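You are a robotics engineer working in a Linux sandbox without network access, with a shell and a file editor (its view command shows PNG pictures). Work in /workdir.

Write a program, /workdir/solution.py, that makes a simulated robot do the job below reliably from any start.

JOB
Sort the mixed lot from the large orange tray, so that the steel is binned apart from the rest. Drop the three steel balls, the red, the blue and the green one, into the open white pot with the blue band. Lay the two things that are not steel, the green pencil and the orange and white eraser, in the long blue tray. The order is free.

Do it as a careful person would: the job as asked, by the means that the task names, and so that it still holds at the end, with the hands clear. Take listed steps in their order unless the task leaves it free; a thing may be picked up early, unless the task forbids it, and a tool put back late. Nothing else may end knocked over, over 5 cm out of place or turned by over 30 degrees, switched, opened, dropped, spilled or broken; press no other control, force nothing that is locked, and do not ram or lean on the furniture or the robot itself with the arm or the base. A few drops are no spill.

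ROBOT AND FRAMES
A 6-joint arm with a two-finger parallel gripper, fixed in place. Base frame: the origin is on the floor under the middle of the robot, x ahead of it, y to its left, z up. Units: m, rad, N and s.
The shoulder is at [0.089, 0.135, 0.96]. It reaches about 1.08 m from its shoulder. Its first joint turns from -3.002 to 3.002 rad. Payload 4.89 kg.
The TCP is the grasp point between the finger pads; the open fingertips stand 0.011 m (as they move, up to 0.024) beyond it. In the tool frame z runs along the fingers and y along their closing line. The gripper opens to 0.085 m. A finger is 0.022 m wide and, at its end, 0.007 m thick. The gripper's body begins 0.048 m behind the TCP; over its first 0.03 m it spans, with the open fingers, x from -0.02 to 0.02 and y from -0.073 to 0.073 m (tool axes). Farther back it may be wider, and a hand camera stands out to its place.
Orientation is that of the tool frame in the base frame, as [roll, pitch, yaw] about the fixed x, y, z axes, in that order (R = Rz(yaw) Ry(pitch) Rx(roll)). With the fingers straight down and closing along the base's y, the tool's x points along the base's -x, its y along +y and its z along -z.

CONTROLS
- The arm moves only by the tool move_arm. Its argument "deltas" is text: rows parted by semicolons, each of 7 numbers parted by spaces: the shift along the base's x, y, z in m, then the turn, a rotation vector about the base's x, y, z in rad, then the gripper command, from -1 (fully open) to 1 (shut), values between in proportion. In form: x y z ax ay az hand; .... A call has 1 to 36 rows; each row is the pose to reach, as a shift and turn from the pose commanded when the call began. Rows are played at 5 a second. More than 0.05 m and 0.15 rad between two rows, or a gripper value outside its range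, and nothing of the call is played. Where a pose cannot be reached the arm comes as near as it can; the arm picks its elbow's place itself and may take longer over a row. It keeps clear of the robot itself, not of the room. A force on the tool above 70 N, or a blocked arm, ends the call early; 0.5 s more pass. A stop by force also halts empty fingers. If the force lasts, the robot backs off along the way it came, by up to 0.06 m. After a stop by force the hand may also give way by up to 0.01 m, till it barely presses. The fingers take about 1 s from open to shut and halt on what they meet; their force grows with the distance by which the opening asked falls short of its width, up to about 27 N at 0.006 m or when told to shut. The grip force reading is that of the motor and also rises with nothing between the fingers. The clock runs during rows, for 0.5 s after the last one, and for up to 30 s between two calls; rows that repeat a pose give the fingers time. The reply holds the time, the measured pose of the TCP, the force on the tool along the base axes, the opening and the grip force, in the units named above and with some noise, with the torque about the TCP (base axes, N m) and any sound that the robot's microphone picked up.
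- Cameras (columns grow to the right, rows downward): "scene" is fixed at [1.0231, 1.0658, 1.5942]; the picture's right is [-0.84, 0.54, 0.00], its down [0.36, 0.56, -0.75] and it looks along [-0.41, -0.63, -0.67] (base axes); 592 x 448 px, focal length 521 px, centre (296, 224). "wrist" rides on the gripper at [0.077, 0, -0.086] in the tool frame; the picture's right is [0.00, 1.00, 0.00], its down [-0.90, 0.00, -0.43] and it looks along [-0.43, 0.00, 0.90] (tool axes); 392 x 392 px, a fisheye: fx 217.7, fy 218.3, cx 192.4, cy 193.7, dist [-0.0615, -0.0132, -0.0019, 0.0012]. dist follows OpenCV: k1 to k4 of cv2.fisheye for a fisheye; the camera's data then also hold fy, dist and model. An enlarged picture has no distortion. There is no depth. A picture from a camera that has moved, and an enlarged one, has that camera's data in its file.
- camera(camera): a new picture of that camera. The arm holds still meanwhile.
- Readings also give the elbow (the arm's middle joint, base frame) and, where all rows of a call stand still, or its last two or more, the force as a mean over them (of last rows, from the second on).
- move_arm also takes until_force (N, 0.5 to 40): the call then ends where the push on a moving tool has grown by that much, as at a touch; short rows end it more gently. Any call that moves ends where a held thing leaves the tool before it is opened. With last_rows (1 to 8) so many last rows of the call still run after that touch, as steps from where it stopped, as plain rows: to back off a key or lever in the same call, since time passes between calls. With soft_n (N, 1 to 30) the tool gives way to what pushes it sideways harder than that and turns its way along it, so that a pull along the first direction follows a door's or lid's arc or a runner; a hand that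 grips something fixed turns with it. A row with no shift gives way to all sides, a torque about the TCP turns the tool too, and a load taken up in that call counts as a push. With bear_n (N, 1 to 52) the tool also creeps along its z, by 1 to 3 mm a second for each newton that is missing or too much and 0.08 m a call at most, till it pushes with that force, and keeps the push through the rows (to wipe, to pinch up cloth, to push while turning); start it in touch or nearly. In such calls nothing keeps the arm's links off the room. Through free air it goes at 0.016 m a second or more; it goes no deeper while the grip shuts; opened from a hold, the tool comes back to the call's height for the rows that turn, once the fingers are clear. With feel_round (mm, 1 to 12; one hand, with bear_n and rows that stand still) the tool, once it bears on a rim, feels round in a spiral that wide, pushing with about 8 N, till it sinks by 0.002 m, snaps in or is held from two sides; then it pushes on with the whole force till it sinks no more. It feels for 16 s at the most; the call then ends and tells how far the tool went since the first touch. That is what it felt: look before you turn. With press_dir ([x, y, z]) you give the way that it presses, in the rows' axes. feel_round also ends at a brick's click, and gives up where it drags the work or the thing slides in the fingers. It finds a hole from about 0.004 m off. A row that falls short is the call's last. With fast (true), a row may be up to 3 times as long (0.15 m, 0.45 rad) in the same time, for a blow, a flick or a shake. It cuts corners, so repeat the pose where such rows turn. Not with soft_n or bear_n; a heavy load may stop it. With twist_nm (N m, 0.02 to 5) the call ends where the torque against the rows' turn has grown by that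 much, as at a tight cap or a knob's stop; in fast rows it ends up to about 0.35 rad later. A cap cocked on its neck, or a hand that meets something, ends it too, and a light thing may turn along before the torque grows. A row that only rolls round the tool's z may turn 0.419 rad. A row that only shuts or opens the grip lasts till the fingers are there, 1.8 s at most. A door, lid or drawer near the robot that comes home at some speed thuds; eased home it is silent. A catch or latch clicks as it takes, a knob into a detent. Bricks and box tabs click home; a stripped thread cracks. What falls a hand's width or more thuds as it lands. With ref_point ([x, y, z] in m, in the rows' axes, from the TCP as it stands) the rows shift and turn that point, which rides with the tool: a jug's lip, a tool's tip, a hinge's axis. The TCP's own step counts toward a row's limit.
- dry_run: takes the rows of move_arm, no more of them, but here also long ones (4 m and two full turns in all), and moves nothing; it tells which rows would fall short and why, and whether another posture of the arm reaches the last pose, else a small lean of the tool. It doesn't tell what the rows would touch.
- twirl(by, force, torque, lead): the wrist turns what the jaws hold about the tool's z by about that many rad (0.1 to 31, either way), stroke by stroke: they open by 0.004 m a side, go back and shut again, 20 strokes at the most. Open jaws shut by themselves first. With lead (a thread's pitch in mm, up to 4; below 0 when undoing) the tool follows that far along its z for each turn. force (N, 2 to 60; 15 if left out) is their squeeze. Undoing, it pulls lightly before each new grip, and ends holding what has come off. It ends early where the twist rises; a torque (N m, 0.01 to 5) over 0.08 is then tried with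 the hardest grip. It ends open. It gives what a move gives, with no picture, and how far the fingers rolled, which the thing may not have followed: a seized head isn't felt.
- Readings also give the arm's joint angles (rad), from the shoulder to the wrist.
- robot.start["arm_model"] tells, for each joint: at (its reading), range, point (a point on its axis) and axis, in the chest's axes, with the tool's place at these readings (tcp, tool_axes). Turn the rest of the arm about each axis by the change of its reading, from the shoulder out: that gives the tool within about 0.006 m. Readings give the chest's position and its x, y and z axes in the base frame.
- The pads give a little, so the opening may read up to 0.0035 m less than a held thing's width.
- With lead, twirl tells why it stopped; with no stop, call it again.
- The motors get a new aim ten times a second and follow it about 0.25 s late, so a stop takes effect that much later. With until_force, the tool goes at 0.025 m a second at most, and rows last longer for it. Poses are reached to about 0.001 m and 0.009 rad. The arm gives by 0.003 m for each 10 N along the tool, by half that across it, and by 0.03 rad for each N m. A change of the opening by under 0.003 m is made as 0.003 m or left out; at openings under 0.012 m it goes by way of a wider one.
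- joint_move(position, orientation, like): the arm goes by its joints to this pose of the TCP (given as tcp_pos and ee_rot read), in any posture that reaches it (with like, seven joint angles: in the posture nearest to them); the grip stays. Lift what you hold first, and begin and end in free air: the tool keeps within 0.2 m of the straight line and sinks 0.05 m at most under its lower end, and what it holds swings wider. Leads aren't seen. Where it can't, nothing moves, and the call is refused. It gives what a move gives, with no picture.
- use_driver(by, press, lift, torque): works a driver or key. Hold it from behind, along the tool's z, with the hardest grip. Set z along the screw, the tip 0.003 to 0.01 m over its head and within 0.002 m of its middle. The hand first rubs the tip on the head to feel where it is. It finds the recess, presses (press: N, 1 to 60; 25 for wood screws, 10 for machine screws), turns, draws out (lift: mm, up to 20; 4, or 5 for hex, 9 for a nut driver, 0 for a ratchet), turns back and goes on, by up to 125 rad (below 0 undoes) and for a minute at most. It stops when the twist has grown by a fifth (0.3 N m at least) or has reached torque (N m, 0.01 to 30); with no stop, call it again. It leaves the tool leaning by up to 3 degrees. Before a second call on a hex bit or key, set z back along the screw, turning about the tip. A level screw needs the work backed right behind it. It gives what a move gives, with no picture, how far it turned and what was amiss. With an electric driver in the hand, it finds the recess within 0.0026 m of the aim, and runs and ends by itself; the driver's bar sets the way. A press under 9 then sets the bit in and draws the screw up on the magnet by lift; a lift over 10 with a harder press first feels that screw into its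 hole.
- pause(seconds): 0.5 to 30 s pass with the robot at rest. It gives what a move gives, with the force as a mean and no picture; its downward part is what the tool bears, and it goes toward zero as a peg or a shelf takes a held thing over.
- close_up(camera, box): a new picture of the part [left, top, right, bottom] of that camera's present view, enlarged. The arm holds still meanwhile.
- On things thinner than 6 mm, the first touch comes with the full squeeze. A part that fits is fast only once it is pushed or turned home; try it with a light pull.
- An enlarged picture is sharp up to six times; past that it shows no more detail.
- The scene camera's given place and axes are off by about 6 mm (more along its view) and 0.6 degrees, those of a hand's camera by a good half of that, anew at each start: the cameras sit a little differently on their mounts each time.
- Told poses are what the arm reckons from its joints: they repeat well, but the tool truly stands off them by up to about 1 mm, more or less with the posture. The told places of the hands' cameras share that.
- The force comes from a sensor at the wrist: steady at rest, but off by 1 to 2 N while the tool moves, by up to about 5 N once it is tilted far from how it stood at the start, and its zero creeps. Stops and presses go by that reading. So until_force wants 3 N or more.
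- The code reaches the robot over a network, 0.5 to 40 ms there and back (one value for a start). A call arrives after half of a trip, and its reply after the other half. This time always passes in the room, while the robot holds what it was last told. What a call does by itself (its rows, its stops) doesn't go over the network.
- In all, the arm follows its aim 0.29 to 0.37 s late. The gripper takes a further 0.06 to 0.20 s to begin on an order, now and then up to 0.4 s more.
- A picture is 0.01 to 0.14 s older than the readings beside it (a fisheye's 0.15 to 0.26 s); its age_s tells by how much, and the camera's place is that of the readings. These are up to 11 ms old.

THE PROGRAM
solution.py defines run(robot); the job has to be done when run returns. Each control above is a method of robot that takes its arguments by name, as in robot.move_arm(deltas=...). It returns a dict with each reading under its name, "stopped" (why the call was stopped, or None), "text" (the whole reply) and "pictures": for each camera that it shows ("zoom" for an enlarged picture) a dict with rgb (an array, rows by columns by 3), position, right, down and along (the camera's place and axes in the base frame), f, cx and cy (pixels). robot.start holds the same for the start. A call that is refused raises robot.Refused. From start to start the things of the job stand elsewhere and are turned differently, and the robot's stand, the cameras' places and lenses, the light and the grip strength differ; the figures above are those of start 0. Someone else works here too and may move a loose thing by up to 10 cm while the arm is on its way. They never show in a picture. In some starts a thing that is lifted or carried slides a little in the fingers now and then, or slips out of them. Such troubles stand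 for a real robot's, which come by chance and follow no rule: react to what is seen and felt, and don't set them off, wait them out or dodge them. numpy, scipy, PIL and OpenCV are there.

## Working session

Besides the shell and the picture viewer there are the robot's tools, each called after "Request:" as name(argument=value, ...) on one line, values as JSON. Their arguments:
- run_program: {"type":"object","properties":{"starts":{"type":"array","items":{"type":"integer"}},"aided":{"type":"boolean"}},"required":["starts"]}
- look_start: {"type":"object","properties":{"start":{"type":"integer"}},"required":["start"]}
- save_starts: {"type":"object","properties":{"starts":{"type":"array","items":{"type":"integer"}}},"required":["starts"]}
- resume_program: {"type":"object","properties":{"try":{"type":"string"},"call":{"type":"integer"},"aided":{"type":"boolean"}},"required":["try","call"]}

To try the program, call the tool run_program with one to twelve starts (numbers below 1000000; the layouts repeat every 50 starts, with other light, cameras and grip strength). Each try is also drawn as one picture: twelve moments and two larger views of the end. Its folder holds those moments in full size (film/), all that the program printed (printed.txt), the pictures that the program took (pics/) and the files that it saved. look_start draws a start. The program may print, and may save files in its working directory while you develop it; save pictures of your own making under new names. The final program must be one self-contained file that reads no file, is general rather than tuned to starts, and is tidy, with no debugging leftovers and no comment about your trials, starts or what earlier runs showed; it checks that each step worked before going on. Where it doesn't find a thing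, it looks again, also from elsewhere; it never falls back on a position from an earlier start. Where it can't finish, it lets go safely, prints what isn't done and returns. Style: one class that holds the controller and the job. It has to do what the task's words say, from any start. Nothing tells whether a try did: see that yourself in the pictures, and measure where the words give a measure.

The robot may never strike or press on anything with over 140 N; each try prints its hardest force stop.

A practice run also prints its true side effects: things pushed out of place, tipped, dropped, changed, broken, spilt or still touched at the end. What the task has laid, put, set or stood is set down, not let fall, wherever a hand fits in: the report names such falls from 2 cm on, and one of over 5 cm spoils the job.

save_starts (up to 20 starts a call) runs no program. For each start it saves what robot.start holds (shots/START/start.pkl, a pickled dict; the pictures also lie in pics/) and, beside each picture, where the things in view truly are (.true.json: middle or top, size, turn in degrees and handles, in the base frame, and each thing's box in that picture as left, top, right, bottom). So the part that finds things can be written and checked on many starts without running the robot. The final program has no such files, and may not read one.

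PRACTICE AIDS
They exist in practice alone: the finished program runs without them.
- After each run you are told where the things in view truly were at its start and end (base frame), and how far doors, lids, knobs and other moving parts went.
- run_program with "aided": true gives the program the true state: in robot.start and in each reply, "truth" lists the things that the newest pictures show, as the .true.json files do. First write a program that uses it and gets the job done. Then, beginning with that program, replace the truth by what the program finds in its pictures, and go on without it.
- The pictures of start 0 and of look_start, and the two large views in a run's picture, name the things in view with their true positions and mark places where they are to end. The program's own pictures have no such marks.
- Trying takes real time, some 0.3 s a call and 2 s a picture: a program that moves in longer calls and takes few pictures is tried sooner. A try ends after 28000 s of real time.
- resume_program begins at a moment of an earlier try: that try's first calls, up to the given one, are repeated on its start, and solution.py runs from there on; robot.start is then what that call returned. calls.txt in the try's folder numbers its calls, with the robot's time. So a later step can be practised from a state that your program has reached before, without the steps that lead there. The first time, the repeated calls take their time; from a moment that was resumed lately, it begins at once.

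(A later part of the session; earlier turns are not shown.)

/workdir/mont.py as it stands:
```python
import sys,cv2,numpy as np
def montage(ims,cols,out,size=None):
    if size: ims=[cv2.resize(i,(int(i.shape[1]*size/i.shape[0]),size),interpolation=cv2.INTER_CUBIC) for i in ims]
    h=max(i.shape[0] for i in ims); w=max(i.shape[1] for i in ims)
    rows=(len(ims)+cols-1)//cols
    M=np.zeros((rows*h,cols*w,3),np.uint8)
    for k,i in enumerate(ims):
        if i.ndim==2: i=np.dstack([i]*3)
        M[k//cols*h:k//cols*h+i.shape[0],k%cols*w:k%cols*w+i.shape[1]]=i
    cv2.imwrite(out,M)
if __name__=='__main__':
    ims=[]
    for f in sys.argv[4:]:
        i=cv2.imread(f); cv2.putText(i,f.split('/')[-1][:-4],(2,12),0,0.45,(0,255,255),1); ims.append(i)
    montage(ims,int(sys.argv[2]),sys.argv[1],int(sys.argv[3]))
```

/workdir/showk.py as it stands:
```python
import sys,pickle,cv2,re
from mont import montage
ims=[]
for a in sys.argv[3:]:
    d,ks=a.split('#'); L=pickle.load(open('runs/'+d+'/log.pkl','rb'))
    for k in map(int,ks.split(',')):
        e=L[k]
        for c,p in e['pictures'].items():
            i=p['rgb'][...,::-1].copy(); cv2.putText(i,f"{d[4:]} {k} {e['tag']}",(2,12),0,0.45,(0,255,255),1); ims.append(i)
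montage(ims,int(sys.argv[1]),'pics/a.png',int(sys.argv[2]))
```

Request:
run_program(starts=[8,14,16,17,20,21,23,25,26,27,101,103], aided=true)

```text
start 8: the program ran to its end; ended at 264 s after 184 calls; force stops 0; side effects: none; picture: runs/016_start8/film.png
truly, at the start (base frame, m): ball pot middle [0.932, 0.403, 0.83], turned 109.0 degrees; eraser middle [0.636, 0.608, 0.808], turned -45.0 degrees; blue rail tray top [0.407, 0.836, 0.802], turned 168.0 degrees; pencil middle [0.626, 0.527, 0.806], turned -45.0 degrees
truly, at the end (base frame, m): red ball middle [0.944, 0.403, 0.808], turned 22.0 degrees; ball pot middle [0.932, 0.403, 0.83], turned 109.0 degrees; blue ball middle [0.904, 0.388, 0.808], turned -87.0 degrees; green ball middle [0.9, 0.408, 0.808], turned -171.0 degrees; eraser middle [0.411, 0.852, 0.808], turned -13.0 degrees; blue rail tray top [0.407, 0.836, 0.802], turned 168.0 degrees; pencil middle [0.401, 0.814, 0.806], turned -13.0 degrees; blue rail tray middle [0.407, 0.836, 0.807], turned 168.0 degrees; bench scale tare button middle [0.56, 0.924, 0.819], slid to -0.0 (shut 0.0, open 0.002); orange battery middle [0.639, 0.813, 0.807], turned -41.0 degrees; orange battery middle [0.661, 0.835, 0.807], turned -53.0 degrees; yellow battery tray middle [0.668, 0.81, 0.805], turned -39.0 degrees; bench scale middle [0.573, 1.025, 0.809], turned -40.0 degrees; grey battery middle [0.69, 0.792, 0.807], turned 33.0 degrees; orange block tray middle [0.654, 0.555, 0.808], turned -45.0 degrees; silver ball middle [0.764, 0.741, 0.811], turned -45.0 degrees
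truly, parts that move: green lever turns from 0 (shut) to 360 (open) degrees: -0 at the start, -0 to -0 on the way, -0 at the end; yellow release key slides from 0 (shut) to 5 (open) mm: -0 at the start, -0 to -0 on the way, -0 at the end; teal release key slides from 0 (shut) to 5 (open) mm: -0 at the start, -0 to -0 on the way, -0 at the end; bench scale tare button slides from 0 (shut) to 2 (open) mm: -0 at the start, -0 to -0 on the way, -0 at the end; test key slides from 0 (shut) to 3 (open) mm: -0 at the start, -0 to -0 on the way, -0 at the end
Everything is sorted.
END 263.6 cpu 31

start 14: the program ran to its end; ended at 249 s after 175 calls; force stops 0; side effects: none; picture: runs/016_start14/film.png
truly, at the start (base frame, m): red ball middle [0.725, 0.534, 0.808], turned -45.0 degrees; ball pot middle [0.897, 0.402, 0.83], turned 119.0 degrees; blue ball middle [0.693, 0.509, 0.808], turned -45.0 degrees; green ball middle [0.682, 0.562, 0.808], turned -45.0 degrees; eraser middle [0.636, 0.608, 0.808], turned -45.0 degrees; blue rail tray top [0.4, 0.798, 0.802], turned 38.0 degrees; pencil middle [0.626, 0.527, 0.806], turned -45.0 degrees
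truly, at the end (base frame, m): ball pot middle [0.897, 0.402, 0.83], turned 119.0 degrees; eraser middle [0.392, 0.808, 0.808], turned 39.0 degrees; blue rail tray top [0.4, 0.798, 0.802], turned 39.0 degrees; pencil middle [0.414, 0.78, 0.806], turned 38.0 degrees; blue rail tray middle [0.4, 0.798, 0.807], turned 39.0 degrees; bench scale tare button middle [0.56, 0.924, 0.819], slid to -0.0 (shut 0.0, open 0.002); orange battery middle [0.639, 0.813, 0.807], turned -41.0 degrees; orange battery middle [0.661, 0.835, 0.807], turned -53.0 degrees; yellow battery tray middle [0.668, 0.81, 0.805], turned -39.0 degrees; grey battery middle [0.69, 0.792, 0.807], turned 33.0 degrees; bench scale middle [0.573, 1.025, 0.809], turned -40.0 degrees; orange block tray middle [0.654, 0.555, 0.808], turned -45.0 degrees; silver ball middle [0.764, 0.741, 0.811], turned -45.0 degrees; wooden ball dish middle [0.767, 0.725, 0.811], turned -45.0 degrees; battery tester middle [0.776, 0.871, 0.808], turned -37.0 degrees; test key middle [0.785, 0.852, 0.818], slid to -0.0 (shut 0.0, open 0.003)
truly, parts that move: green lever turns from 0 (shut) to 360 (open) degrees: -0 at the start, -0 to -0 on the way, -0 at the end; yellow release key slides from 0 (shut) to 5 (open) mm: -0 at the start, -0 to -0 on the way, -0 at the end; bench scale tare button slides from 0 (shut) to 2 (open) mm: -0 at the start, -0 to -0 on the way, -0 at the end; test key slides from 0 (shut) to 3 (open) mm: -0 at the start, -0 to -0 on the way, -0 at the end
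Everything is sorted.
END 249.3 cpu 31

start 16: the program ran to its end; ended at 280 s after 200 calls; force stops 0; side effects: none; picture: runs/016_start16/film.png
truly, at the start (base frame, m): red ball middle [0.689, 0.499, 0.808], turned -45.0 degrees; ball pot middle [0.852, 0.442, 0.83], turned -158.0 degrees; blue ball middle [0.658, 0.474, 0.808], turned -45.0 degrees; green ball middle [0.647, 0.527, 0.808], turned -45.0 degrees; eraser middle [0.601, 0.573, 0.808], turned -45.0 degrees; blue rail tray top [0.407, 0.782, 0.802], turned -13.0 degrees; pencil middle [0.59, 0.491, 0.806], turned -45.0 degrees
truly, at the end (base frame, m): ball pot middle [0.852, 0.442, 0.83], turned -158.0 degrees; green ball middle [0.855, 0.474, 0.808], turned 18.0 degrees; eraser middle [0.411, 0.795, 0.808], turned -14.0 degrees; blue rail tray top [0.407, 0.782, 0.802], turned -13.0 degrees; pencil middle [0.4, 0.761, 0.806], turned -13.0 degrees; blue rail tray middle [0.407, 0.782, 0.807], turned -13.0 degrees; bench scale tare button middle [0.524, 0.889, 0.819], slid to -0.0 (shut 0.0, open 0.002); orange battery middle [0.603, 0.778, 0.807], turned -41.0 degrees; orange battery middle [0.625, 0.8, 0.807], turned -53.0 degrees; yellow battery tray middle [0.633, 0.774, 0.805], turned -39.0 degrees; grey battery middle [0.655, 0.757, 0.807], turned 33.0 degrees; bench scale middle [0.537, 0.99, 0.809], turned -40.0 degrees; orange block tray middle [0.619, 0.52, 0.808], turned -45.0 degrees; silver ball middle [0.728, 0.706, 0.811], turned -45.0 degrees; wooden ball dish middle [0.732, 0.689, 0.811], turned -45.0 degrees; battery tester middle [0.74, 0.836, 0.808], turned -37.0 degrees
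truly, parts that move: yellow release key slides from 0 (shut) to 5 (open) mm: -0 at the start, -0 to -0 on the way, -0 at the end; green lever turns from 0 (shut) to 360 (open) degrees: -0 at the start, -0 to -0 on the way, -0 at the end; test key slides from 0 (shut) to 3 (open) mm: -0 at the start, -0 to -0 on the way, -0 at the end; dial turns from 0 (shut) to 355 (open) degrees: 0 at the start, 0 to 0 on the way, 0 at the end; bench scale tare button slides from 0 (shut) to 2 (open) mm: -0 at the start, -0 to -0 on the way, -0 at the end
Everything is sorted.
END 280.0 cpu 32

start 17: the program ran to its end; ended at 253 s after 169 calls; force stops 0; side effects: none; picture: runs/016_start17/film.png
truly, at the start (base frame, m): ball pot middle [0.956, 0.32, 0.83], turned -136.0 degrees; eraser middle [0.601, 0.573, 0.808], turned -45.0 degrees; blue rail tray top [0.357, 0.791, 0.802], turned 143.0 degrees; pencil middle [0.59, 0.491, 0.806], turned -45.0 degrees
truly, at the end (base frame, m): ball pot middle [0.955, 0.319, 0.83], turned -136.0 degrees; green ball middle [0.929, 0.337, 0.808], turned -159.0 degrees; eraser middle [0.367, 0.805, 0.808], turned -37.0 degrees; blue rail tray top [0.357, 0.791, 0.802], turned 143.0 degrees; pencil middle [0.344, 0.778, 0.806], turned -37.0 degrees; blue rail tray middle [0.357, 0.791, 0.807], turned 143.0 degrees; bench scale tare button middle [0.524, 0.889, 0.819], slid to -0.0 (shut 0.0, open 0.002); orange battery middle [0.603, 0.778, 0.807], turned -41.0 degrees; orange battery middle [0.625, 0.8, 0.807], turned -53.0 degrees; bench scale middle [0.537, 0.99, 0.809], turned -40.0 degrees; yellow battery tray middle [0.633, 0.774, 0.805], turned -39.0 degrees; grey battery middle [0.655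, 0.757, 0.807], turned 33.0 degrees; orange block tray middle [0.619, 0.52, 0.808], turned -45.0 degrees; silver ball middle [0.728, 0.706, 0.811], turned -45.0 degrees; wooden ball dish middle [0.732, 0.689, 0.811], turned -45.0 degrees; battery tester middle [0.74, 0.836, 0.808], turned -37.0 degrees
truly, parts that move: green lever turns from 0 (shut) to 360 (open) degrees: -0 at the start, -0 to -0 on the way, -0 at the end; yellow release key slides from 0 (shut) to 5 (open) mm: -0 at the start, -0 to -0 on the way, -0 at the end; lift switch slides from 0 (shut) to 5 (open) mm: 0 at the start, 0 to 0 on the way, 0 at the end; bench scale tare button slides from 0 (shut) to 2 (open) mm: -0 at the start, -0 to -0 on the way, -0 at the end; teal release key slides from 0 (shut) to 5 (open) mm: -0 at the start, -0 to -0 on the way, -0 at the end; test key slides from 0 (shut) to 3 (open) mm: -0 at the start, -0 to -0 on the way, -0 at the end
Everything is sorted.
END 253.2 cpu 28

start 20: the program ran to its end; ended at 293 s after 206 calls; force stops 0; side effects: eraser tipped; picture: runs/016_start20/film.png
truly, at the start (base frame, m): red ball middle [0.725, 0.534, 0.808], turned -45.0 degrees; ball pot middle [0.77, 0.336, 0.83], turned -98.0 degrees; blue ball middle [0.693, 0.509, 0.808], turned -45.0 degrees; green ball middle [0.682, 0.562, 0.808], turned -45.0 degrees; eraser middle [0.636, 0.608, 0.808], turned -45.0 degrees; blue rail tray top [0.387, 0.848, 0.802], turned -72.0 degrees; pencil middle [0.626, 0.527, 0.806], turned -45.0 degrees
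truly, at the end (base frame, m): red ball middle [0.753, 0.31, 0.808], turned -114.0 degrees; ball pot middle [0.77, 0.336, 0.83], turned -98.0 degrees; eraser middle [0.408, 0.829, 0.808], turned -72.0 degrees; blue rail tray top [0.387, 0.848, 0.802], turned -72.0 degrees; pencil middle [0.366, 0.842, 0.806], turned -72.0 degrees; blue rail tray middle [0.387, 0.848, 0.807], turned -72.0 degrees; bench scale tare button middle [0.56, 0.924, 0.819], slid to -0.0 (shut 0.0, open 0.002); orange battery middle [0.639, 0.813, 0.807], turned -41.0 degrees; bench scale middle [0.573, 1.025, 0.809], turned -40.0 degrees; orange battery middle [0.661, 0.835, 0.807], turned -53.0 degrees; yellow battery tray middle [0.668, 0.81, 0.805], turned -39.0 degrees; grey battery middle [0.69, 0.792, 0.807], turned 33.0 degrees; orange block tray middle [0.654, 0.555, 0.808], turned -45.0 degrees; silver ball middle [0.764, 0.741, 0.811], turned -45.0 degrees; battery tester middle [0.776, 0.871, 0.808], turned -37.0 degrees; wooden ball dish middle [0.767, 0.725, 0.811], turned -45.0 degrees
truly, parts that move: green lever turns from 0 (shut) to 360 (open) degrees: -0 at the start, -0 to -0 on the way, -0 at the end; bench scale tare button slides from 0 (shut) to 2 (open) mm: -0 at the start, -0 to -0 on the way, -0 at the end; yellow release key slides from 0 (shut) to 5 (open) mm: -0 at the start, -0 to -0 on the way, -0 at the end; test key slides from 0 (shut) to 3 (open) mm: -0 at the start, -0 to -0 on the way, -0 at the end; tester bay contact spring slides from 0 (shut) to 2 (open) mm: -0 at the start, -0 to -0 on the way, -0 at the end; teal release key slides from 0 (shut) to 5 (open) mm: -0 at the start, -0 to -0 on the way, -0 at the end
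eraser: stopped in row 16: the held thing left the tool; the commanded pose is now the measured one
Everything is sorted.
END 292.7 cpu 38

start 21: the program ran to its end; ended at 250 s after 182 calls; force stops 0; side effects: none; picture: runs/016_start21/film.png
truly, at the start (base frame, m): red ball middle [0.76, 0.57, 0.808], turned -45.0 degrees; ball pot middle [0.887, 0.365, 0.83], turned 145.0 degrees; blue ball middle [0.728, 0.545, 0.808], turned -45.0 degrees; green ball middle [0.717, 0.598, 0.808], turned -45.0 degrees; eraser middle [0.671, 0.644, 0.808], turned -45.0 degrees; blue rail tray top [0.481, 0.712, 0.802], turned 138.0 degrees; pencil middle [0.661, 0.562, 0.806], turned -45.0 degrees
truly, at the end (base frame, m): red ball middle [0.857, 0.372, 0.808], turned -126.0 degrees; ball pot middle [0.888, 0.364, 0.83], turned 145.0 degrees; blue ball middle [0.913, 0.359, 0.808], turned -112.0 degrees; green ball middle [0.889, 0.363, 0.808], turned -66.0 degrees; eraser middle [0.49, 0.722, 0.808], turned -42.0 degrees; blue rail tray top [0.481, 0.712, 0.802], turned 138.0 degrees; pencil middle [0.464, 0.698, 0.806], turned -42.0 degrees; blue rail tray middle [0.481, 0.712, 0.807], turned 138.0 degrees; orange block tray middle [0.689, 0.591, 0.808], turned -45.0 degrees; orange battery middle [0.674, 0.849, 0.807], turned -41.0 degrees; yellow battery tray middle [0.703, 0.845, 0.805], turned -39.0 degrees; orange battery middle [0.696, 0.871, 0.807], turned -53.0 degrees; grey battery middle [0.725, 0.828, 0.807], turned 33.0 degrees; silver ball middle [0.799, 0.777, 0.811], turned -45.0 degrees; wooden ball dish middle [0.802, 0.76, 0.811], turned -45.0 degrees; bench scale middle [0.608, 1.061, 0.809], turned -40.0 degrees
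truly, parts that move: yellow release key slides from 0 (shut) to 5 (open) mm: -0 at the start, -0 to -0 on the way, -0 at the end; green lever turns from 0 (shut) to 360 (open) degrees: -0 at the start, -0 to -0 on the way, -0 at the end; bench scale tare button slides from 0 (shut) to 2 (open) mm: -0 at the start, -0 to -0 on the way, -0 at the end; test key slides from 0 (shut) to 3 (open) mm: -0 at the start, -0 to -0 on the way, -0 at the end
Everything is sorted.
END 249.9 cpu 34

start 23: the program ran to its end; ended at 273 s after 190 calls; force stops 0; side effects: none; picture: runs/016_start23/film.png
truly, at the start (base frame, m): red ball middle [0.654, 0.534, 0.808], turned -45.0 degrees; ball pot middle [0.844, 0.305, 0.83], turned -3.0 degrees; blue ball middle [0.622, 0.509, 0.808], turned -45.0 degrees; green ball middle [0.612, 0.562, 0.808], turned -45.0 degrees; eraser middle [0.566, 0.608, 0.808], turned -45.0 degrees; blue rail tray top [0.364, 0.739, 0.802], turned 51.0 degrees; pencil middle [0.555, 0.527, 0.806], turned -45.0 degrees; orange block tray middle [0.583, 0.555, 0.808], turned -45.0 degrees; blue rail tray middle [0.364, 0.739, 0.807], turned 51.0 degrees
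truly, at the end (base frame, m): ball pot middle [0.844, 0.305, 0.83], turned -3.0 degrees; eraser middle [0.353, 0.748, 0.808], turned 51.0 degrees; blue rail tray top [0.364, 0.739, 0.802], turned 51.0 degrees; pencil middle [0.381, 0.725, 0.806], turned 51.0 degrees; blue rail tray middle [0.364, 0.739, 0.807], turned 51.0 degrees; orange battery middle [0.568, 0.813, 0.807], turned -41.0 degrees; bench scale tare button middle [0.489, 0.924, 0.819], slid to -0.0 (shut 0.0, open 0.002); yellow battery tray middle [0.598, 0.81, 0.805], turned -39.0 degrees; orange battery middle [0.59, 0.835, 0.807], turned -53.0 degrees; grey battery middle [0.619, 0.792, 0.807], turned 33.0 degrees; orange block tray middle [0.584, 0.555, 0.808], turned -45.0 degrees; silver ball middle [0.693, 0.741, 0.811], turned -45.0 degrees; wooden ball dish middle [0.697, 0.725, 0.811], turned -45.0 degrees; bench scale middle [0.502, 1.025, 0.809], turned -40.0 degrees
truly, parts that move: green lever turns from 0 (shut) to 360 (open) degrees: -0 at the start, -0 to -0 on the way, -0 at the end; yellow release key slides from 0 (shut) to 5 (open) mm: -0 at the start, -0 to -0 on the way, -0 at the end; bench scale tare button slides from 0 (shut) to 2 (open) mm: -0 at the start, -0 to -0 on the way, -0 at the end; lift switch slides from 0 (shut) to 5 (open) mm: 0 at the start, 0 to 0 on the way, 0 at the end
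eraser: it has moved
Everything is sorted.
END 272.6 cpu 38

start 25: the program ran to its end; ended at 240 s after 175 calls; force stops 0; side effects: none; picture: runs/016_start25/film.png
truly, at the start (base frame, m): red ball middle [0.725, 0.534, 0.808], turned -45.0 degrees; ball pot middle [0.87, 0.412, 0.83], turned 172.0 degrees; blue ball middle [0.693, 0.509, 0.808], turned -45.0 degrees; green ball middle [0.682, 0.562, 0.808], turned -45.0 degrees; eraser middle [0.636, 0.608, 0.808], turned -45.0 degrees; blue rail tray top [0.355, 0.8, 0.802], turned -6.0 degrees; pencil middle [0.626, 0.527, 0.806], turned -45.0 degrees
truly, at the end (base frame, m): ball pot middle [0.87, 0.412, 0.83], turned 172.0 degrees; blue ball middle [0.888, 0.386, 0.808], turned -145.0 degrees; eraser middle [0.357, 0.814, 0.808], turned -6.0 degrees; blue rail tray top [0.355, 0.8, 0.802], turned -6.0 degrees; pencil middle [0.352, 0.779, 0.806], turned -6.0 degrees; blue rail tray middle [0.355, 0.8, 0.807], turned -6.0 degrees; bench scale tare button middle [0.56, 0.924, 0.819], slid to -0.0 (shut 0.0, open 0.002); orange battery middle [0.639, 0.813, 0.807], turned -41.0 degrees; orange battery middle [0.661, 0.835, 0.807], turned -53.0 degrees; yellow battery tray middle [0.668, 0.81, 0.805], turned -39.0 degrees; bench scale middle [0.573, 1.025, 0.809], turned -40.0 degrees; grey battery middle [0.69, 0.792, 0.807], turned 33.0 degrees; orange block tray middle [0.654, 0.555, 0.808], turned -45.0 degrees; silver ball middle [0.764, 0.741, 0.811], turned -45.0 degrees; wooden ball dish middle [0.767, 0.725, 0.811], turned -45.0 degrees
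truly, parts that move: yellow release key slides from 0 (shut) to 5 (open) mm: -0 at the start, -0 to -0 on the way, -0 at the end; green lever turns from 0 (shut) to 360 (open) degrees: -0 at the start, -0 to -0 on the way, -0 at the end; bench scale tare button slides from 0 (shut) to 2 (open) mm: -0 at the start, -0 to -0 on the way, -0 at the end; test key slides from 0 (shut) to 3 (open) mm: -0 at the start, -0 to -0 on the way, -0 at the end
Everything is sorted.
END 240.1 cpu 30

start 26: the program ran to its end; ended at 254 s after 175 calls; force stops 0; side effects: none; picture: runs/016_start26/film.png
truly, at the start (base frame, m): ball pot middle [0.95, 0.311, 0.83], turned 39.0 degrees; eraser middle [0.636, 0.608, 0.808], turned -45.0 degrees; blue rail tray top [0.436, 0.835, 0.802], turned -22.0 degrees; pencil middle [0.626, 0.527, 0.806], turned -45.0 degrees
truly, at the end (base frame, m): ball pot middle [0.951, 0.311, 0.83], turned 39.0 degrees; eraser middle [0.446, 0.847, 0.808], turned -22.0 degrees; blue rail tray top [0.436, 0.835, 0.802], turned -22.0 degrees; pencil middle [0.429, 0.815, 0.806], turned -22.0 degrees; blue rail tray middle [0.436, 0.835, 0.807], turned -22.0 degrees; bench scale tare button middle [0.56, 0.924, 0.819], slid to -0.0 (shut 0.0, open 0.002); orange battery middle [0.639, 0.813, 0.807], turned -41.0 degrees; orange battery middle [0.661, 0.835, 0.807], turned -53.0 degrees; yellow battery tray middle [0.668, 0.81, 0.805], turned -39.0 degrees; bench scale middle [0.573, 1.025, 0.809], turned -40.0 degrees; grey battery middle [0.69, 0.792, 0.807], turned 33.0 degrees; orange block tray middle [0.654, 0.555, 0.808], turned -45.0 degrees; silver ball middle [0.764, 0.741, 0.811], turned -45.0 degrees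; wooden ball dish middle [0.767, 0.725, 0.811], turned -45.0 degrees; battery tester middle [0.776, 0.871, 0.808], turned -37.0 degrees; test key middle [0.785, 0.852, 0.818], slid to -0.0 (shut 0.0, open 0.003)
truly, parts that move: green lever turns from 0 (shut) to 360 (open) degrees: -0 at the start, -0 to -0 on the way, -0 at the end; yellow release key slides from 0 (shut) to 5 (open) mm: -0 at the start, -0 to -0 on the way, -0 at the end; test key slides from 0 (shut) to 3 (open) mm: -0 at the start, -0 to -0 on the way, -0 at the end; bench scale tare button slides from 0 (shut) to 2 (open) mm: -0 at the start, -0 to -0 on the way, -0 at the end; teal release key slides from 0 (shut) to 5 (open) mm: -0 at the start, -0 to -0 on the way, -0 at the end; lift switch slides from 0 (shut) to 5 (open) mm: 0 at the start, 0 to 0 on the way, 0 at the end
Everything is sorted.
END 253.7 cpu 31

start 27: the program ran to its end; ended at 256 s after 181 calls; force stops 0; side effects: none; picture: runs/016_start27/film.png
truly, at the start (base frame, m): red ball middle [0.725, 0.534, 0.808], turned -45.0 degrees; ball pot middle [0.916, 0.418, 0.83], turned 26.0 degrees; blue ball middle [0.693, 0.509, 0.808], turned -45.0 degrees; green ball middle [0.682, 0.562, 0.808], turned -45.0 degrees; eraser middle [0.636, 0.608, 0.808], turned -45.0 degrees; blue rail tray top [0.459, 0.75, 0.802], turned 64.0 degrees; pencil middle [0.626, 0.527, 0.806], turned -45.0 degrees
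truly, at the end (base frame, m): red ball middle [0.888, 0.433, 0.808], turned -162.0 degrees; ball pot middle [0.916, 0.417, 0.83], turned 26.0 degrees; eraser middle [0.473, 0.743, 0.808], turned -116.0 degrees; blue rail tray top [0.459, 0.751, 0.802], turned 64.0 degrees; pencil middle [0.441, 0.758, 0.806], turned 64.0 degrees; blue rail tray middle [0.459, 0.751, 0.807], turned 64.0 degrees; bench scale tare button middle [0.559, 0.924, 0.819], slid to -0.0 (shut 0.0, open 0.002); orange battery middle [0.638, 0.813, 0.807], turned -41.0 degrees; orange battery middle [0.66, 0.835, 0.807], turned -53.0 degrees; yellow battery tray middle [0.668, 0.81, 0.805], turned -39.0 degrees; grey battery middle [0.69, 0.792, 0.807], turned 33.0 degrees; orange block tray middle [0.654, 0.556, 0.808], turned -45.0 degrees; bench scale middle [0.572, 1.026, 0.809], turned -40.0 degrees; silver ball middle [0.763, 0.741, 0.811], turned -45.0 degrees; wooden ball dish middle [0.767, 0.725, 0.811], turned -45.0 degrees; tester bay contact spring middle [0.763, 0.894, 0.814], slid to -0.0 (shut 0.0, open 0.002)
truly, parts that move: yellow release key slides from 0 (shut) to 5 (open) mm: -0 at the start, -0 to -0 on the way, -0 at the end; green lever turns from 0 (shut) to 360 (open) degrees: -0 at the start, -0 to -0 on the way, -0 at the end; bench scale tare button slides from 0 (shut) to 2 (open) mm: -0 at the start, -0 to -0 on the way, -0 at the end; tester bay contact spring slides from 0 (shut) to 2 (open) mm: -0 at the start, -0 to -0 on the way, -0 at the end
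eraser: it has moved
Everything is sorted.
END 256.2 cpu 31

start 101: the program ran to its end; ended at 241 s after 169 calls; force stops 0; side effects: none; picture: runs/016_start101/film.png
truly, at the start (base frame, m): red ball middle [0.725, 0.534, 0.808], turned -45.0 degrees; ball pot middle [0.782, 0.376, 0.83], turned 51.0 degrees; blue ball middle [0.693, 0.509, 0.808], turned -45.0 degrees; green ball middle [0.682, 0.562, 0.808], turned -45.0 degrees; eraser middle [0.636, 0.608, 0.808], turned -45.0 degrees; blue rail tray top [0.337, 0.797, 0.802], turned 111.0 degrees; pencil middle [0.626, 0.527, 0.806], turned -45.0 degrees
truly, at the end (base frame, m): ball pot middle [0.782, 0.377, 0.83], turned 51.0 degrees; blue ball middle [0.764, 0.364, 0.808], turned -4.0 degrees; eraser middle [0.353, 0.802, 0.808], turned -69.0 degrees; blue rail tray top [0.337, 0.797, 0.802], turned 111.0 degrees; pencil middle [0.317, 0.791, 0.806], turned -69.0 degrees; blue rail tray middle [0.337, 0.797, 0.807], turned 111.0 degrees; bench scale tare button middle [0.559, 0.924, 0.819], slid to -0.0 (shut 0.0, open 0.002); orange battery middle [0.638, 0.813, 0.807], turned -41.0 degrees; orange battery middle [0.66, 0.835, 0.807], turned -53.0 degrees; bench scale middle [0.572, 1.026, 0.809], turned -40.0 degrees; yellow battery tray middle [0.668, 0.81, 0.805], turned -39.0 degrees; grey battery middle [0.69, 0.792, 0.807], turned 33.0 degrees; orange block tray middle [0.654, 0.555, 0.808], turned -45.0 degrees
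truly, parts that move: bench scale tare button slides from 0 (shut) to 2 (open) mm: -0 at the start, -0 to -0 on the way, -0 at the end; yellow release key slides from 0 (shut) to 5 (open) mm: -0 at the start, -0 to -0 on the way, -0 at the end; green lever turns from 0 (shut) to 360 (open) degrees: -0 at the start, -0 to -0 on the way, -0 at the end; test key slides from 0 (shut) to 3 (open) mm: -0 at the start, -0 to -0 on the way, -0 at the end; teal release key slides from 0 (shut) to 5 (open) mm: -0 at the start, -0 to -0 on the way, -0 at the end
Everything is sorted.
END 240.6 cpu 31

start 103: the program ran to its end; ended at 258 s after 173 calls; force stops 0; side effects: none; picture: runs/016_start103/film.png
truly, at the start (base frame, m): ball pot middle [0.945, 0.51, 0.83], turned 41.0 degrees; eraser middle [0.636, 0.679, 0.808], turned -45.0 degrees; blue rail tray top [0.35, 0.885, 0.802], turned -11.0 degrees; pencil middle [0.626, 0.598, 0.806], turned -45.0 degrees
truly, at the end (base frame, m): red ball middle [0.943, 0.484, 0.808], turned 172.0 degrees; ball pot middle [0.945, 0.51, 0.83], turned 41.0 degrees; green ball middle [0.947, 0.497, 0.808], turned 115.0 degrees; eraser middle [0.351, 0.898, 0.808], turned -11.0 degrees; blue rail tray top [0.35, 0.885, 0.802], turned -11.0 degrees; pencil middle [0.343, 0.862, 0.806], turned -11.0 degrees; blue rail tray middle [0.35, 0.885, 0.807], turned -11.0 degrees; bench scale tare button middle [0.559, 0.995, 0.819], slid to -0.0 (shut 0.0, open 0.002); orange battery middle [0.638, 0.884, 0.807], turned -41.0 degrees; orange battery middle [0.66, 0.906, 0.807], turned -53.0 degrees; yellow battery tray middle [0.668, 0.881, 0.805], turned -39.0 degrees; bench scale middle [0.572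, 1.096, 0.809], turned -40.0 degrees; grey battery middle [0.69, 0.863, 0.807], turned 33.0 degrees; orange block tray middle [0.654, 0.626, 0.808], turned -45.0 degrees
truly, parts that move: green lever turns from 0 (shut) to 360 (open) degrees: -0 at the start, -0 to -0 on the way, -0 at the end; yellow release key slides from 0 (shut) to 5 (open) mm: -0 at the start, -0 to -0 on the way, -0 at the end; bench scale tare button slides from 0 (shut) to 2 (open) mm: -0 at the start, -0 to -0 on the way, -0 at the end; test key slides from 0 (shut) to 3 (open) mm: -0 at the start, -0 to -0 on the way, -0 at the end
Everything is sorted.
END 257.4 cpu 31
```

```bash
cd /workdir && python summ.py 'runs/016*' | cut -c1-230; grep -n -A28 "STOP" runs/016_start20/dev.txt | cut -c1-200 | head -60
```

```text
== runs/016_start101 ['CAL [  1.8  -1.7   0.6  -1.8  -1.6  -2.4 803.4] n 18 rms 0.27 max 1.02'] ['Everything is sorted.', 'END 240.6 cpu 31']
== runs/016_start103 ['CAL [  2.3   1.   -3.5  -0.4   5.3  -2.1 801.3] n 18 rms 0.31 max 0.77'] ['Everything is sorted.', 'END 257.4 cpu 31']
== runs/016_start14 ['CAL [  1.2   5.3  -4.6  -1.1   3.6   0.3 802.3] n 18 rms 0.51 max 2.27'] ['Everything is sorted.', 'END 249.3 cpu 31']
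== runs/016_start16 ['CAL [ -1.2  -1.9  -2.4   2.3  -0.6   1.4 801.5] n 18 rms 0.48 max 1.76'] ['Everything is sorted.', 'END 280.0 cpu 32']
   MISS [20.3] #7 locate_blue tray_zoom: find blue tray ['0.44/0.42', '0.42/0.42'] None
   MISS [24.6] #9 locate_blue tray_zoom: find blue tray ['', ''] None
   MISS [26.8] #11 locate_blue tray_zoom: find blue tray ['0.33/0.33', '0.43/0.42'] None
   MISS [29.6] #13 locate_blue tray_zoom: find blue tray ['0.33/0.32', '0.54/0.35'] None
   MISS [32.5] #15 locate_blue tray_zoom: find blue tray ['', ''] None
   MISS [35.7] #17 locate_blue tray_zoom: find blue tray ['', ''] None
== runs/016_start17 ['CAL [  2.3   2.4   0.6   2.8   1.5   0.8 803.1] n 18 rms 0.58 max 2.06'] ['Everything is sorted.', 'END 253.2 cpu 28']
      [224.4] TRUE medium rail [ 0.962  0.523 -0.785  0.818] -> [1.162 0.469 0.852] -45.0 tilt 5
      [224.4] TRUE medium rail [ 1.162  0.469 -0.785  0.852] -> [0.962 0.523 0.818] -45.0 tilt 4
== runs/016_start20 ['CAL [  2.3  -4.1  -2.4   1.7   1.7   1.  803.1] n 18 rms 0.45 max 1.37'] ['Everything is sorted.', 'END 292.7 cpu 38']
      [117.7] STOP stopped in row 16: the held thing left the tool; the commanded pose is now the measured one [0.4332, 0.813, 0.8651] 0.0 , 1.0]] stopped in row 16: the held thing left the too
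   eraser: stopped in row 16: the held thing left the tool; the commanded pose is now the measured one
== runs/016_start21 ['CAL [  2.7   0.1  -1.3   2.4  -2.4  -5.9 801.7] n 18 rms 0.40 max 1.11'] ['Everything is sorted.', 'END 249.9 cpu 34']
== runs/016_start23 ['CAL [  3.6   0.1  -7.1  -4.1  -1.2   4.5 802.8] n 18 rms 0.61 max 1.86'] ['Everything is sorted.', 'END 272.6 cpu 38']
      [91.3] TRUE eraser [ 0.566  0.608 -0.785  0.808] -> [0.57  0.521 0.808] -46.0 tilt 0
      [91.3] TRUE eraser [ 0.57   0.521 -0.803  0.808] -> [0.57  0.512 0.808] -46.0 tilt 0
   MISS [91.3] #36 pick_eraser_zoom: find eraser ['0.18', '0.58/0.57'] None
   eraser: it has moved
   MISS [138.0] #46 locate_eraser_zoom: find eraser ['0.66/0.60', '0.62/0.59'] None
== runs/016_start25 ['CAL [  1.2   0.2   3.5   1.7  -5.4   4.1 802.5] n 18 rms 0.43 max 1.13'] ['Everything is sorted.', 'END 240.1 cpu 30']
== runs/016_start26 ['CAL [ -0.2  -1.9  -2.   -1.6  -3.7   0.7 803. ] n 18 rms 0.40 max 0.98'] ['Everything is sorted.', 'END 253.7 cpu 31']
== runs/016_start27 ['CAL [  2.    0.2   0.8   3.5   6.2   0.4 803.2] n 18 rms 0.41 max 1.11'] ['Everything is sorted.', 'END 256.2 cpu 31']
      [89.7] TRUE eraser [ 0.636  0.608 -0.785  0.808] -> [0.609 0.547 0.808] -45.0 tilt 0
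   eraser: it has moved
== runs/016_start8 ['CAL [  0.8   1.6   9.9  -1.9  -0.8  -2.6 802.1] n 18 rms 0.46 max 1.65'] ['Everything is sorted.', 'END 263.6 cpu 31']
calibrate ball         n=144 score min 0.91 (016_start14#18) med 0.94 err med [0. 0. 0.] max [0. 0. 0.] (016_start101#12)
calibrate blue ball    n= 72 score min 0.83 (016_start14#20) med 0.92 err med [0. 0. 0.] max [0. 0. 0.] (016_start101#12)
drop      pot          n= 40 score min 0.85 (016_start26#66) med 0.88 err med [0.6 0.6 0. ] max [1.8 1.5 0. ] (016_start27#66)
lay       blue tray    n= 28 score min 0.84 (016_start23#44) med 0.89 err med [0.4 0.3 0.3] max [2.7 3.1 0.5] (016_start27#40)
lay       pencil       n= 12 score min 0.90 (016_start27#40) med 0.93 err med [0.8 0.6 0.2] max [3.6 1.4 0.6] (016_start8#42)
locate    ball         n=227 score min 0.85 (016_start21#72) med 0.90 err med [0.6 0.6 0. ] max [2.3 1.9 0. ] (016_start17#54)
locate    blue ball    n=121 score min 0.81 (016_start27#52) med 0.90 err med [0.6 0.6 0. ] max [1.9 2.3 0. ] (016_start23#69)
locate    blue tray    n= 68 score min 0.80 (016_start16#19) med 0.87 err med [0.3 0.4 0.2] max [2.6 5.1 0.5] (016_start27#32)
locate    eraser       n= 65 score min 0.69 (016_start23#49) med 0.94 err med [0.9 0.6 0.4] max [3.1 2.7 1.1] (016_start26#42)
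locate    orange tray  n= 79 score min 0.69 (016_start21#40) med 0.80 err med [0.6 0.6 0. ] max [3.6 3.1 0.5] (016_start23#51)
locate    pencil       n= 61 score min 0.83 (016_start27#30) med 0.92 err med [0.9 0.7 0.2] max [3.2 1.7 0.5] (016_start17#38)
locate    pot          n= 90 score min 0.69 (016_start8#4) med 0.87 err med [0.6 0.6 0. ] max [1.9 2.5 0. ] (016_start101#48)
pick      ball         n= 24 score min 0.96 (016_start101#60) med 0.96 err med [0.5 0.4 0. ] max [2.1 1.5 0. ] (016_start8#68)
pick      blue ball    n= 12 score min 0.90 (016_start16#68) med 0.91 err med [0.4 0.4 0. ] max [1.4 1.5 0. ] (016_start21#58)
pick      eraser       n= 14 score min 0.91 (016_start21#42) med 0.92 err med [0.8 0.4 0.1] max [2.  2.  0.9] (016_start26#38)
pick      pencil       n= 12 score min 0.89 (016_start17#26) med 0.91 err med [1.6 0.7 0.2] max [2.8 1.1 0.8] (016_start21#32)
survey    ball         n= 24 score min 0.90 (016_start27#10) med 0.94 err med [0. 0. 0.] max [0. 0. 0.] (016_start101#10)
survey    blue ball    n= 12 score min 0.83 (016_start23#10) med 0.92 err med [0. 0. 0.] max [0. 0. 0.] (016_start101#10)
survey    eraser       n= 12 score min 0.90 (016_start26#14) med 0.93 err med [0. 0. 0.] max [0. 0. 0.] (016_start101#10)
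survey    pencil       n= 12 score min 0.86 (016_start8#16) med 0.92 err med [0. 0. 0.] max [0. 0. 0.] (016_start101#10)
56:   [117.7] STOP stopped in row 16: the held thing left the tool; the commanded pose is now the measured one [0.4332, 0.813, 0.8651] 0.0 , 1.0]] stopped in row 16: the held thing left the tool; the 
57-eraser: stopped in row 16: the held thing left the tool; the commanded pose is now the measured one
58-  [117.7] let go eraser w 0.0 at [0.433 0.813 0.865] lean 0.03 F [0.1, -0.8, -0.2]
59-  [124.4] #44 locate_eraser_zoom: find eraser ['0.94/0.87'] [0.504 0.797 4.563] err -1.2 -2.7 -0.6
60-  [127.3] #46 locate_eraser_zoom: find eraser ['0.96/0.85'] [0.504 0.796 4.563] err -0.9 -1.7 -0.6
61-  [127.3] #46 locate_eraser_zoom: find blue tray ['0.87/0.69', '0.85/0.70'] [0.388 0.848 1.891] err 0.5 0.7 0.3
62-  [127.3] #46 locate_eraser_zoom: find pencil ['0.92/0.85', '0.89'] [0.365 0.842 5.025] err -0.4 -1.0 -0.1
63-GRASP eraser {'tips': [0.0001, 0.0002, 0.0009], 'rotation': [0.0244, 0.0317, -0.9992], 'opening': 0.038, 'width': 0.022, 'turn': 3.1416} t 0.0
64-  [134.4] #48 pick_eraser_zoom: find eraser ['0.95/0.86'] [0.506 0.797 4.569] err -1.9 -0.4 -0.2
65-  [140.5] touch h=-3.0 z=0.8238 aimerr [-0.6  0.2 -0.6] xyerr [ 0.2 -0.1] F [-0.2, -0.1, 1.1] lean 0.04
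66-  [143.9] shut 0.0221 F [-0.1, -0.5, -0.2]
67-  [148.6] #50 lay_eraser_zoom: find blue tray ['0.90/0.79'] [0.387 0.848 1.891] err 0.3 -0.3 0.3
68-  [148.6] #50 lay_eraser_zoom: find pencil ['0.93/0.89'] [0.366 0.843 5.033] err -0.6 -0.3 0.3
69-  [154.9] touch h=1.9 z=0.8309 aimerr [-0.5 -0.1 -0.5] xyerr [-0.7 -0.2] F [0.1, 0.1, 0.5] lean 0.00
70-  [156.2] let go eraser w 0.0221 at [0.406 0.831 0.832] lean 0.00 F [0.1, -0.6, -0.4]
71-  [162.4] #52 locate_eraser_zoom: find eraser ['0.95/0.68'] [0.407 0.828 5.031] err 0.9 -1.2 0.3
72-  [162.4] #52 locate_eraser_zoom: find blue tray ['0.89/0.68'] [0.386 0.848 1.891] err -0.3 -0.6 0.3
73-  [162.4] #52 locate_eraser_zoom: find pencil ['0.92'] [0.365 0.842 5.021] err 0.1 -1.0 -0.3
74-  [168.8] #54 locate_red ball_zoom: find red ball ['0.94'] [0.724 0.534 2.062] err -1.2 0.3
75-  [168.8] #54 locate_red ball_zoom: find orange tray ['0.83/0.65', '0.78/0.49'] [0.655 0.556 2.359] err 0.6 1.5 0.2
76-  [168.8] #54 locate_red ball_zoom: find blue ball ['0.93'] [0.692 0.509 1.829] err -1.0 0.2
77-  [168.8] #54 locate_red ball_zoom: find green ball ['0.95'] [0.682 0.562 0.683] err -0.3 0.4
78-GRASP red ball {'tips': [0.0, 0.0, 0.0], 'rotation': [0.0, 0.0, -1.0], 'opening': 0.0287, 'width': 0.0127, 'turn': 0.0} t 0.4
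79-  [175.4] #56 pick_red ball_zoom: find red ball ['0.97'] [0.724 0.534 1.542] err -0.6 -0.2
80-  [181.2] touch h=-1.1 z=0.8257 aimerr [ 0.2  0.1 -0.4] xyerr [0.9 0.3] F [0.2, -0.5, 0.6] lean 0.00
81-  [184.4] shut 0.0122 F [-0.3, -0.2, 0.1]
82-  [189.9] #58 drop_red ball_zoom: find pot ['0.89', '0.88'] [0.769 0.337 0.649] err -0.6 0.6
83-  [191.9] #60 drop_red ball_zoom: find pot ['0.89/0.34', '0.88'] [0.769 0.337 0.602] err -0.6 0.6
84-  [196.6] let go red ball w 0.0122 at [0.767 0.336 0.861] lean 0.10 F [-0.3, -0.8, -0.1]
```

```bash
cd /workdir && sed -n 44,58p runs/016_start20/dev.txt | cut -c1-220; python - <<'EOF'
import pickle
L=pickle.load(open('runs/016_start20/log.pkl','rb'))
for k in (40,42,44,46,52):
    print(k,L[k]['clock'],[t for t in L[k]['truth'] if t['name']=='eraser'])
EOF
grep -n -B12 -A12 "#46" runs/016_start23/dev.txt | cut -c1-200; python showk.py 4 392 016_start20#40,42,44,52 016_start23#44,46,47,49
```

```text
  [84.0] let go pencil w 0.0068 at [0.367 0.841 0.829] lean 0.00 F [0.0, -0.3, -0.6]
  [90.6] #38 locate_pencil_zoom: find pencil ['0.91/0.83'] [ 0.365  0.841 -1.251] err 0.6 -1.5 0.3
  [90.6] #38 locate_pencil_zoom: find blue tray ['0.88/0.64'] [0.386 0.848 1.891] err -0.4 -0.9 0.3
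  [94.6] #40 locate_eraser_zoom: find eraser ['0.94/0.83'] [0.635 0.609 5.506] err -1.0 0.1 0.5
  [94.6] #40 locate_eraser_zoom: find orange tray ['0.80/0.61', '0.76/0.59'] [0.654 0.557 2.356] err -1.7 1.2 0.0
  [94.6] #40 locate_eraser_zoom: find red ball ['0.96'] [0.724 0.534 2.062] err -1.1 0.1
  [94.6] #40 locate_eraser_zoom: find blue ball ['0.91'] [0.692 0.509 1.829] err -0.8 0.2
  [94.6] #40 locate_eraser_zoom: find green ball ['0.95'] [0.682 0.562 1.87 ] err -0.4 0.2
GRASP eraser {'tips': [0.0, 0.0, 0.0], 'rotation': [0.0, 0.0, -1.0], 'opening': 0.038, 'width': 0.022, 'turn': 3.1416} t 0.1
  [102.6] #42 pick_eraser_zoom: find eraser ['0.92/0.82'] [0.635 0.609 5.494] err -1.2 0.3 -0.2
  [108.5] touch h=-0.9 z=0.8250 aimerr [ 0.1  0.2 -0.3] xyerr [0.4 0.4] F [0.1, -0.6, 0.2] lean 0.00
  [111.8] shut 0.0221 F [0.6, -0.5, -0.5]
   [117.7] STOP stopped in row 16: the held thing left the tool; the commanded pose is now the measured one [0.4332, 0.813, 0.8651] 0.0 , 1.0]] stopped in row 16: the held thing left the tool; the commanded pose is now t
eraser: stopped in row 16: the held thing left the tool; the commanded pose is now the measured one
  [117.7] let go eraser w 0.0 at [0.433 0.813 0.865] lean 0.03 F [0.1, -0.8, -0.2]
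40 94.6 [{'name': 'eraser', 'centre': [0.636, 0.608, 0.808], 'size': [0.062, 0.022, 0.012], 'yaw': -45.0, 'tilt': 0, 'foot_top_z': [0.802, 0.814]}]
42 102.6 [{'name': 'eraser', 'centre': [0.636, 0.608, 0.808], 'size': [0.062, 0.022, 0.012], 'yaw': -45.0, 'tilt': 0, 'foot_top_z': [0.802, 0.814]}]
44 124.4 [{'name': 'eraser', 'centre': [0.506, 0.795, 0.806], 'size': [0.062, 0.022, 0.012], 'yaw': -98.0, 'tilt': 180, 'foot_top_z': [0.8, 0.812]}]
46 127.3 [{'name': 'eraser', 'centre': [0.506, 0.795, 0.806], 'size': [0.062, 0.022, 0.012], 'yaw': -98.0, 'tilt': 180, 'foot_top_z': [0.8, 0.812]}]
52 162.4 [{'name': 'eraser', 'centre': [0.408, 0.829, 0.808], 'size': [0.062, 0.022, 0.012], 'yaw': -72.0, 'tilt': 180, 'foot_top_z': [0.802, 0.814]}]
56-  [99.1] #40 locate_eraser_zoom: find orange tray ['0.85/0.62'] [0.584 0.554 2.356] err 0.7 -1.1 0.0
57-  [99.1] #40 locate_eraser_zoom: find red ball ['0.93'] [0.654 0.533 2.86 ] err 0.3 -1.2
58-  [99.1] #40 locate_eraser_zoom: find blue ball ['0.85'] [0.623 0.508 2.684] err 0.9 -1.4
59-  [99.1] #40 locate_eraser_zoom: find green ball ['0.92'] [0.612 0.561 3.04 ] err -0.2 -1.1
60-GRASP eraser {'tips': [0.0, 0.0, 0.0], 'rotation': [0.0, 0.0, -1.0], 'opening': 0.078, 'width': 0.062, 'turn': -1.5708} t 0.1
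61-  [107.4] #42 pick_eraser_zoom: find eraser ['0.91/0.87'] [0.57  0.51  5.469] err 0.9 -1.2 -0.7
62-  [113.7] touch h=-1.3 z=0.8155 aimerr [ 0.2 -0.1 -0.2] xyerr [0.4 0.2] F [-0.6, -0.2, 1.1] lean 0.00
63-  [117.1] shut 0.062 F [-0.4, -0.1, 0.0]
64-  [123.7] #44 lay_eraser_zoom: find blue tray ['0.84/0.67'] [0.366 0.738 0.884] err 0.3 -1.8 -0.3
65-  [123.7] #44 lay_eraser_zoom: find pencil ['0.93/0.83'] [0.381 0.725 0.889] err 0.1 -0.5 -0.1
66-  [130.7] touch h=-1.2 z=0.8213 aimerr [-0.5  0.2  0.2] xyerr [-0.2  0. ] F [-0.1, -0.2, 1.3] lean 0.00
67-  [132.0] let go eraser w 0.062 at [0.355 0.747 0.822] lean 0.00 F [-0.2, -0.4, 0.2]
68:  [138.0] #46 locate_eraser_zoom: find eraser ['0.66/0.60', '0.62/0.59'] None 
69-  [144.1] #49 locate_eraser_zoom: find eraser ['0.69/0.66'] [0.355 0.746 0.893] err -0.3 -2.3 0.2
70-  [144.1] #49 locate_eraser_zoom: find blue tray ['0.84/0.65'] [0.366 0.737 0.884] err 0.1 -3.1 -0.3
71-  [144.1] #49 locate_eraser_zoom: find pencil ['0.92'] [0.381 0.725 0.889] err -0.4 -0.3 -0.1
72-  [150.2] #51 locate_red ball_zoom: find red ball ['0.93'] [ 0.655  0.533 -1.223] err 0.8 -1.2
73-  [150.2] #51 locate_red ball_zoom: find orange tray ['0.83/0.61', '0.75'] [0.586 0.552 2.356] err 3.6 -0.9 0.0
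74-  [150.2] #51 locate_red ball_zoom: find blue ball ['0.87'] [ 0.623  0.508 -0.69 ] err 0.8 -0.6
75-  [150.2] #51 locate_red ball_zoom: find green ball ['0.93'] [0.612 0.561 3.04 ] err 0.4 -1.0
76-GRASP red ball {'tips': [0.0, 0.0, 0.0], 'rotation': [0.0, 0.0, -1.0], 'opening': 0.0287, 'width': 0.0127, 'turn': 0.0} t 0.4
77-  [156.5] #53 pick_red ball_zoom: find red ball ['0.97'] [ 0.654  0.533 -1.76 ] err 0.4 -1.5
78-  [162.2] touch h=-1.1 z=0.8255 aimerr [ 0.2 -0.1  0.3] xyerr [ 0.5 -0. ] F [-0.2, -0.2, 1.1] lean 0.00
79-  [165.6] shut 0.0124 F [-0.6, -0.2, 0.3]
80-  [172.9] #55 drop_red ball_zoom: find pot ['0.91', '0.89'] [ 0.845  0.304 -0.44 ] err 0.9 -0.6
```

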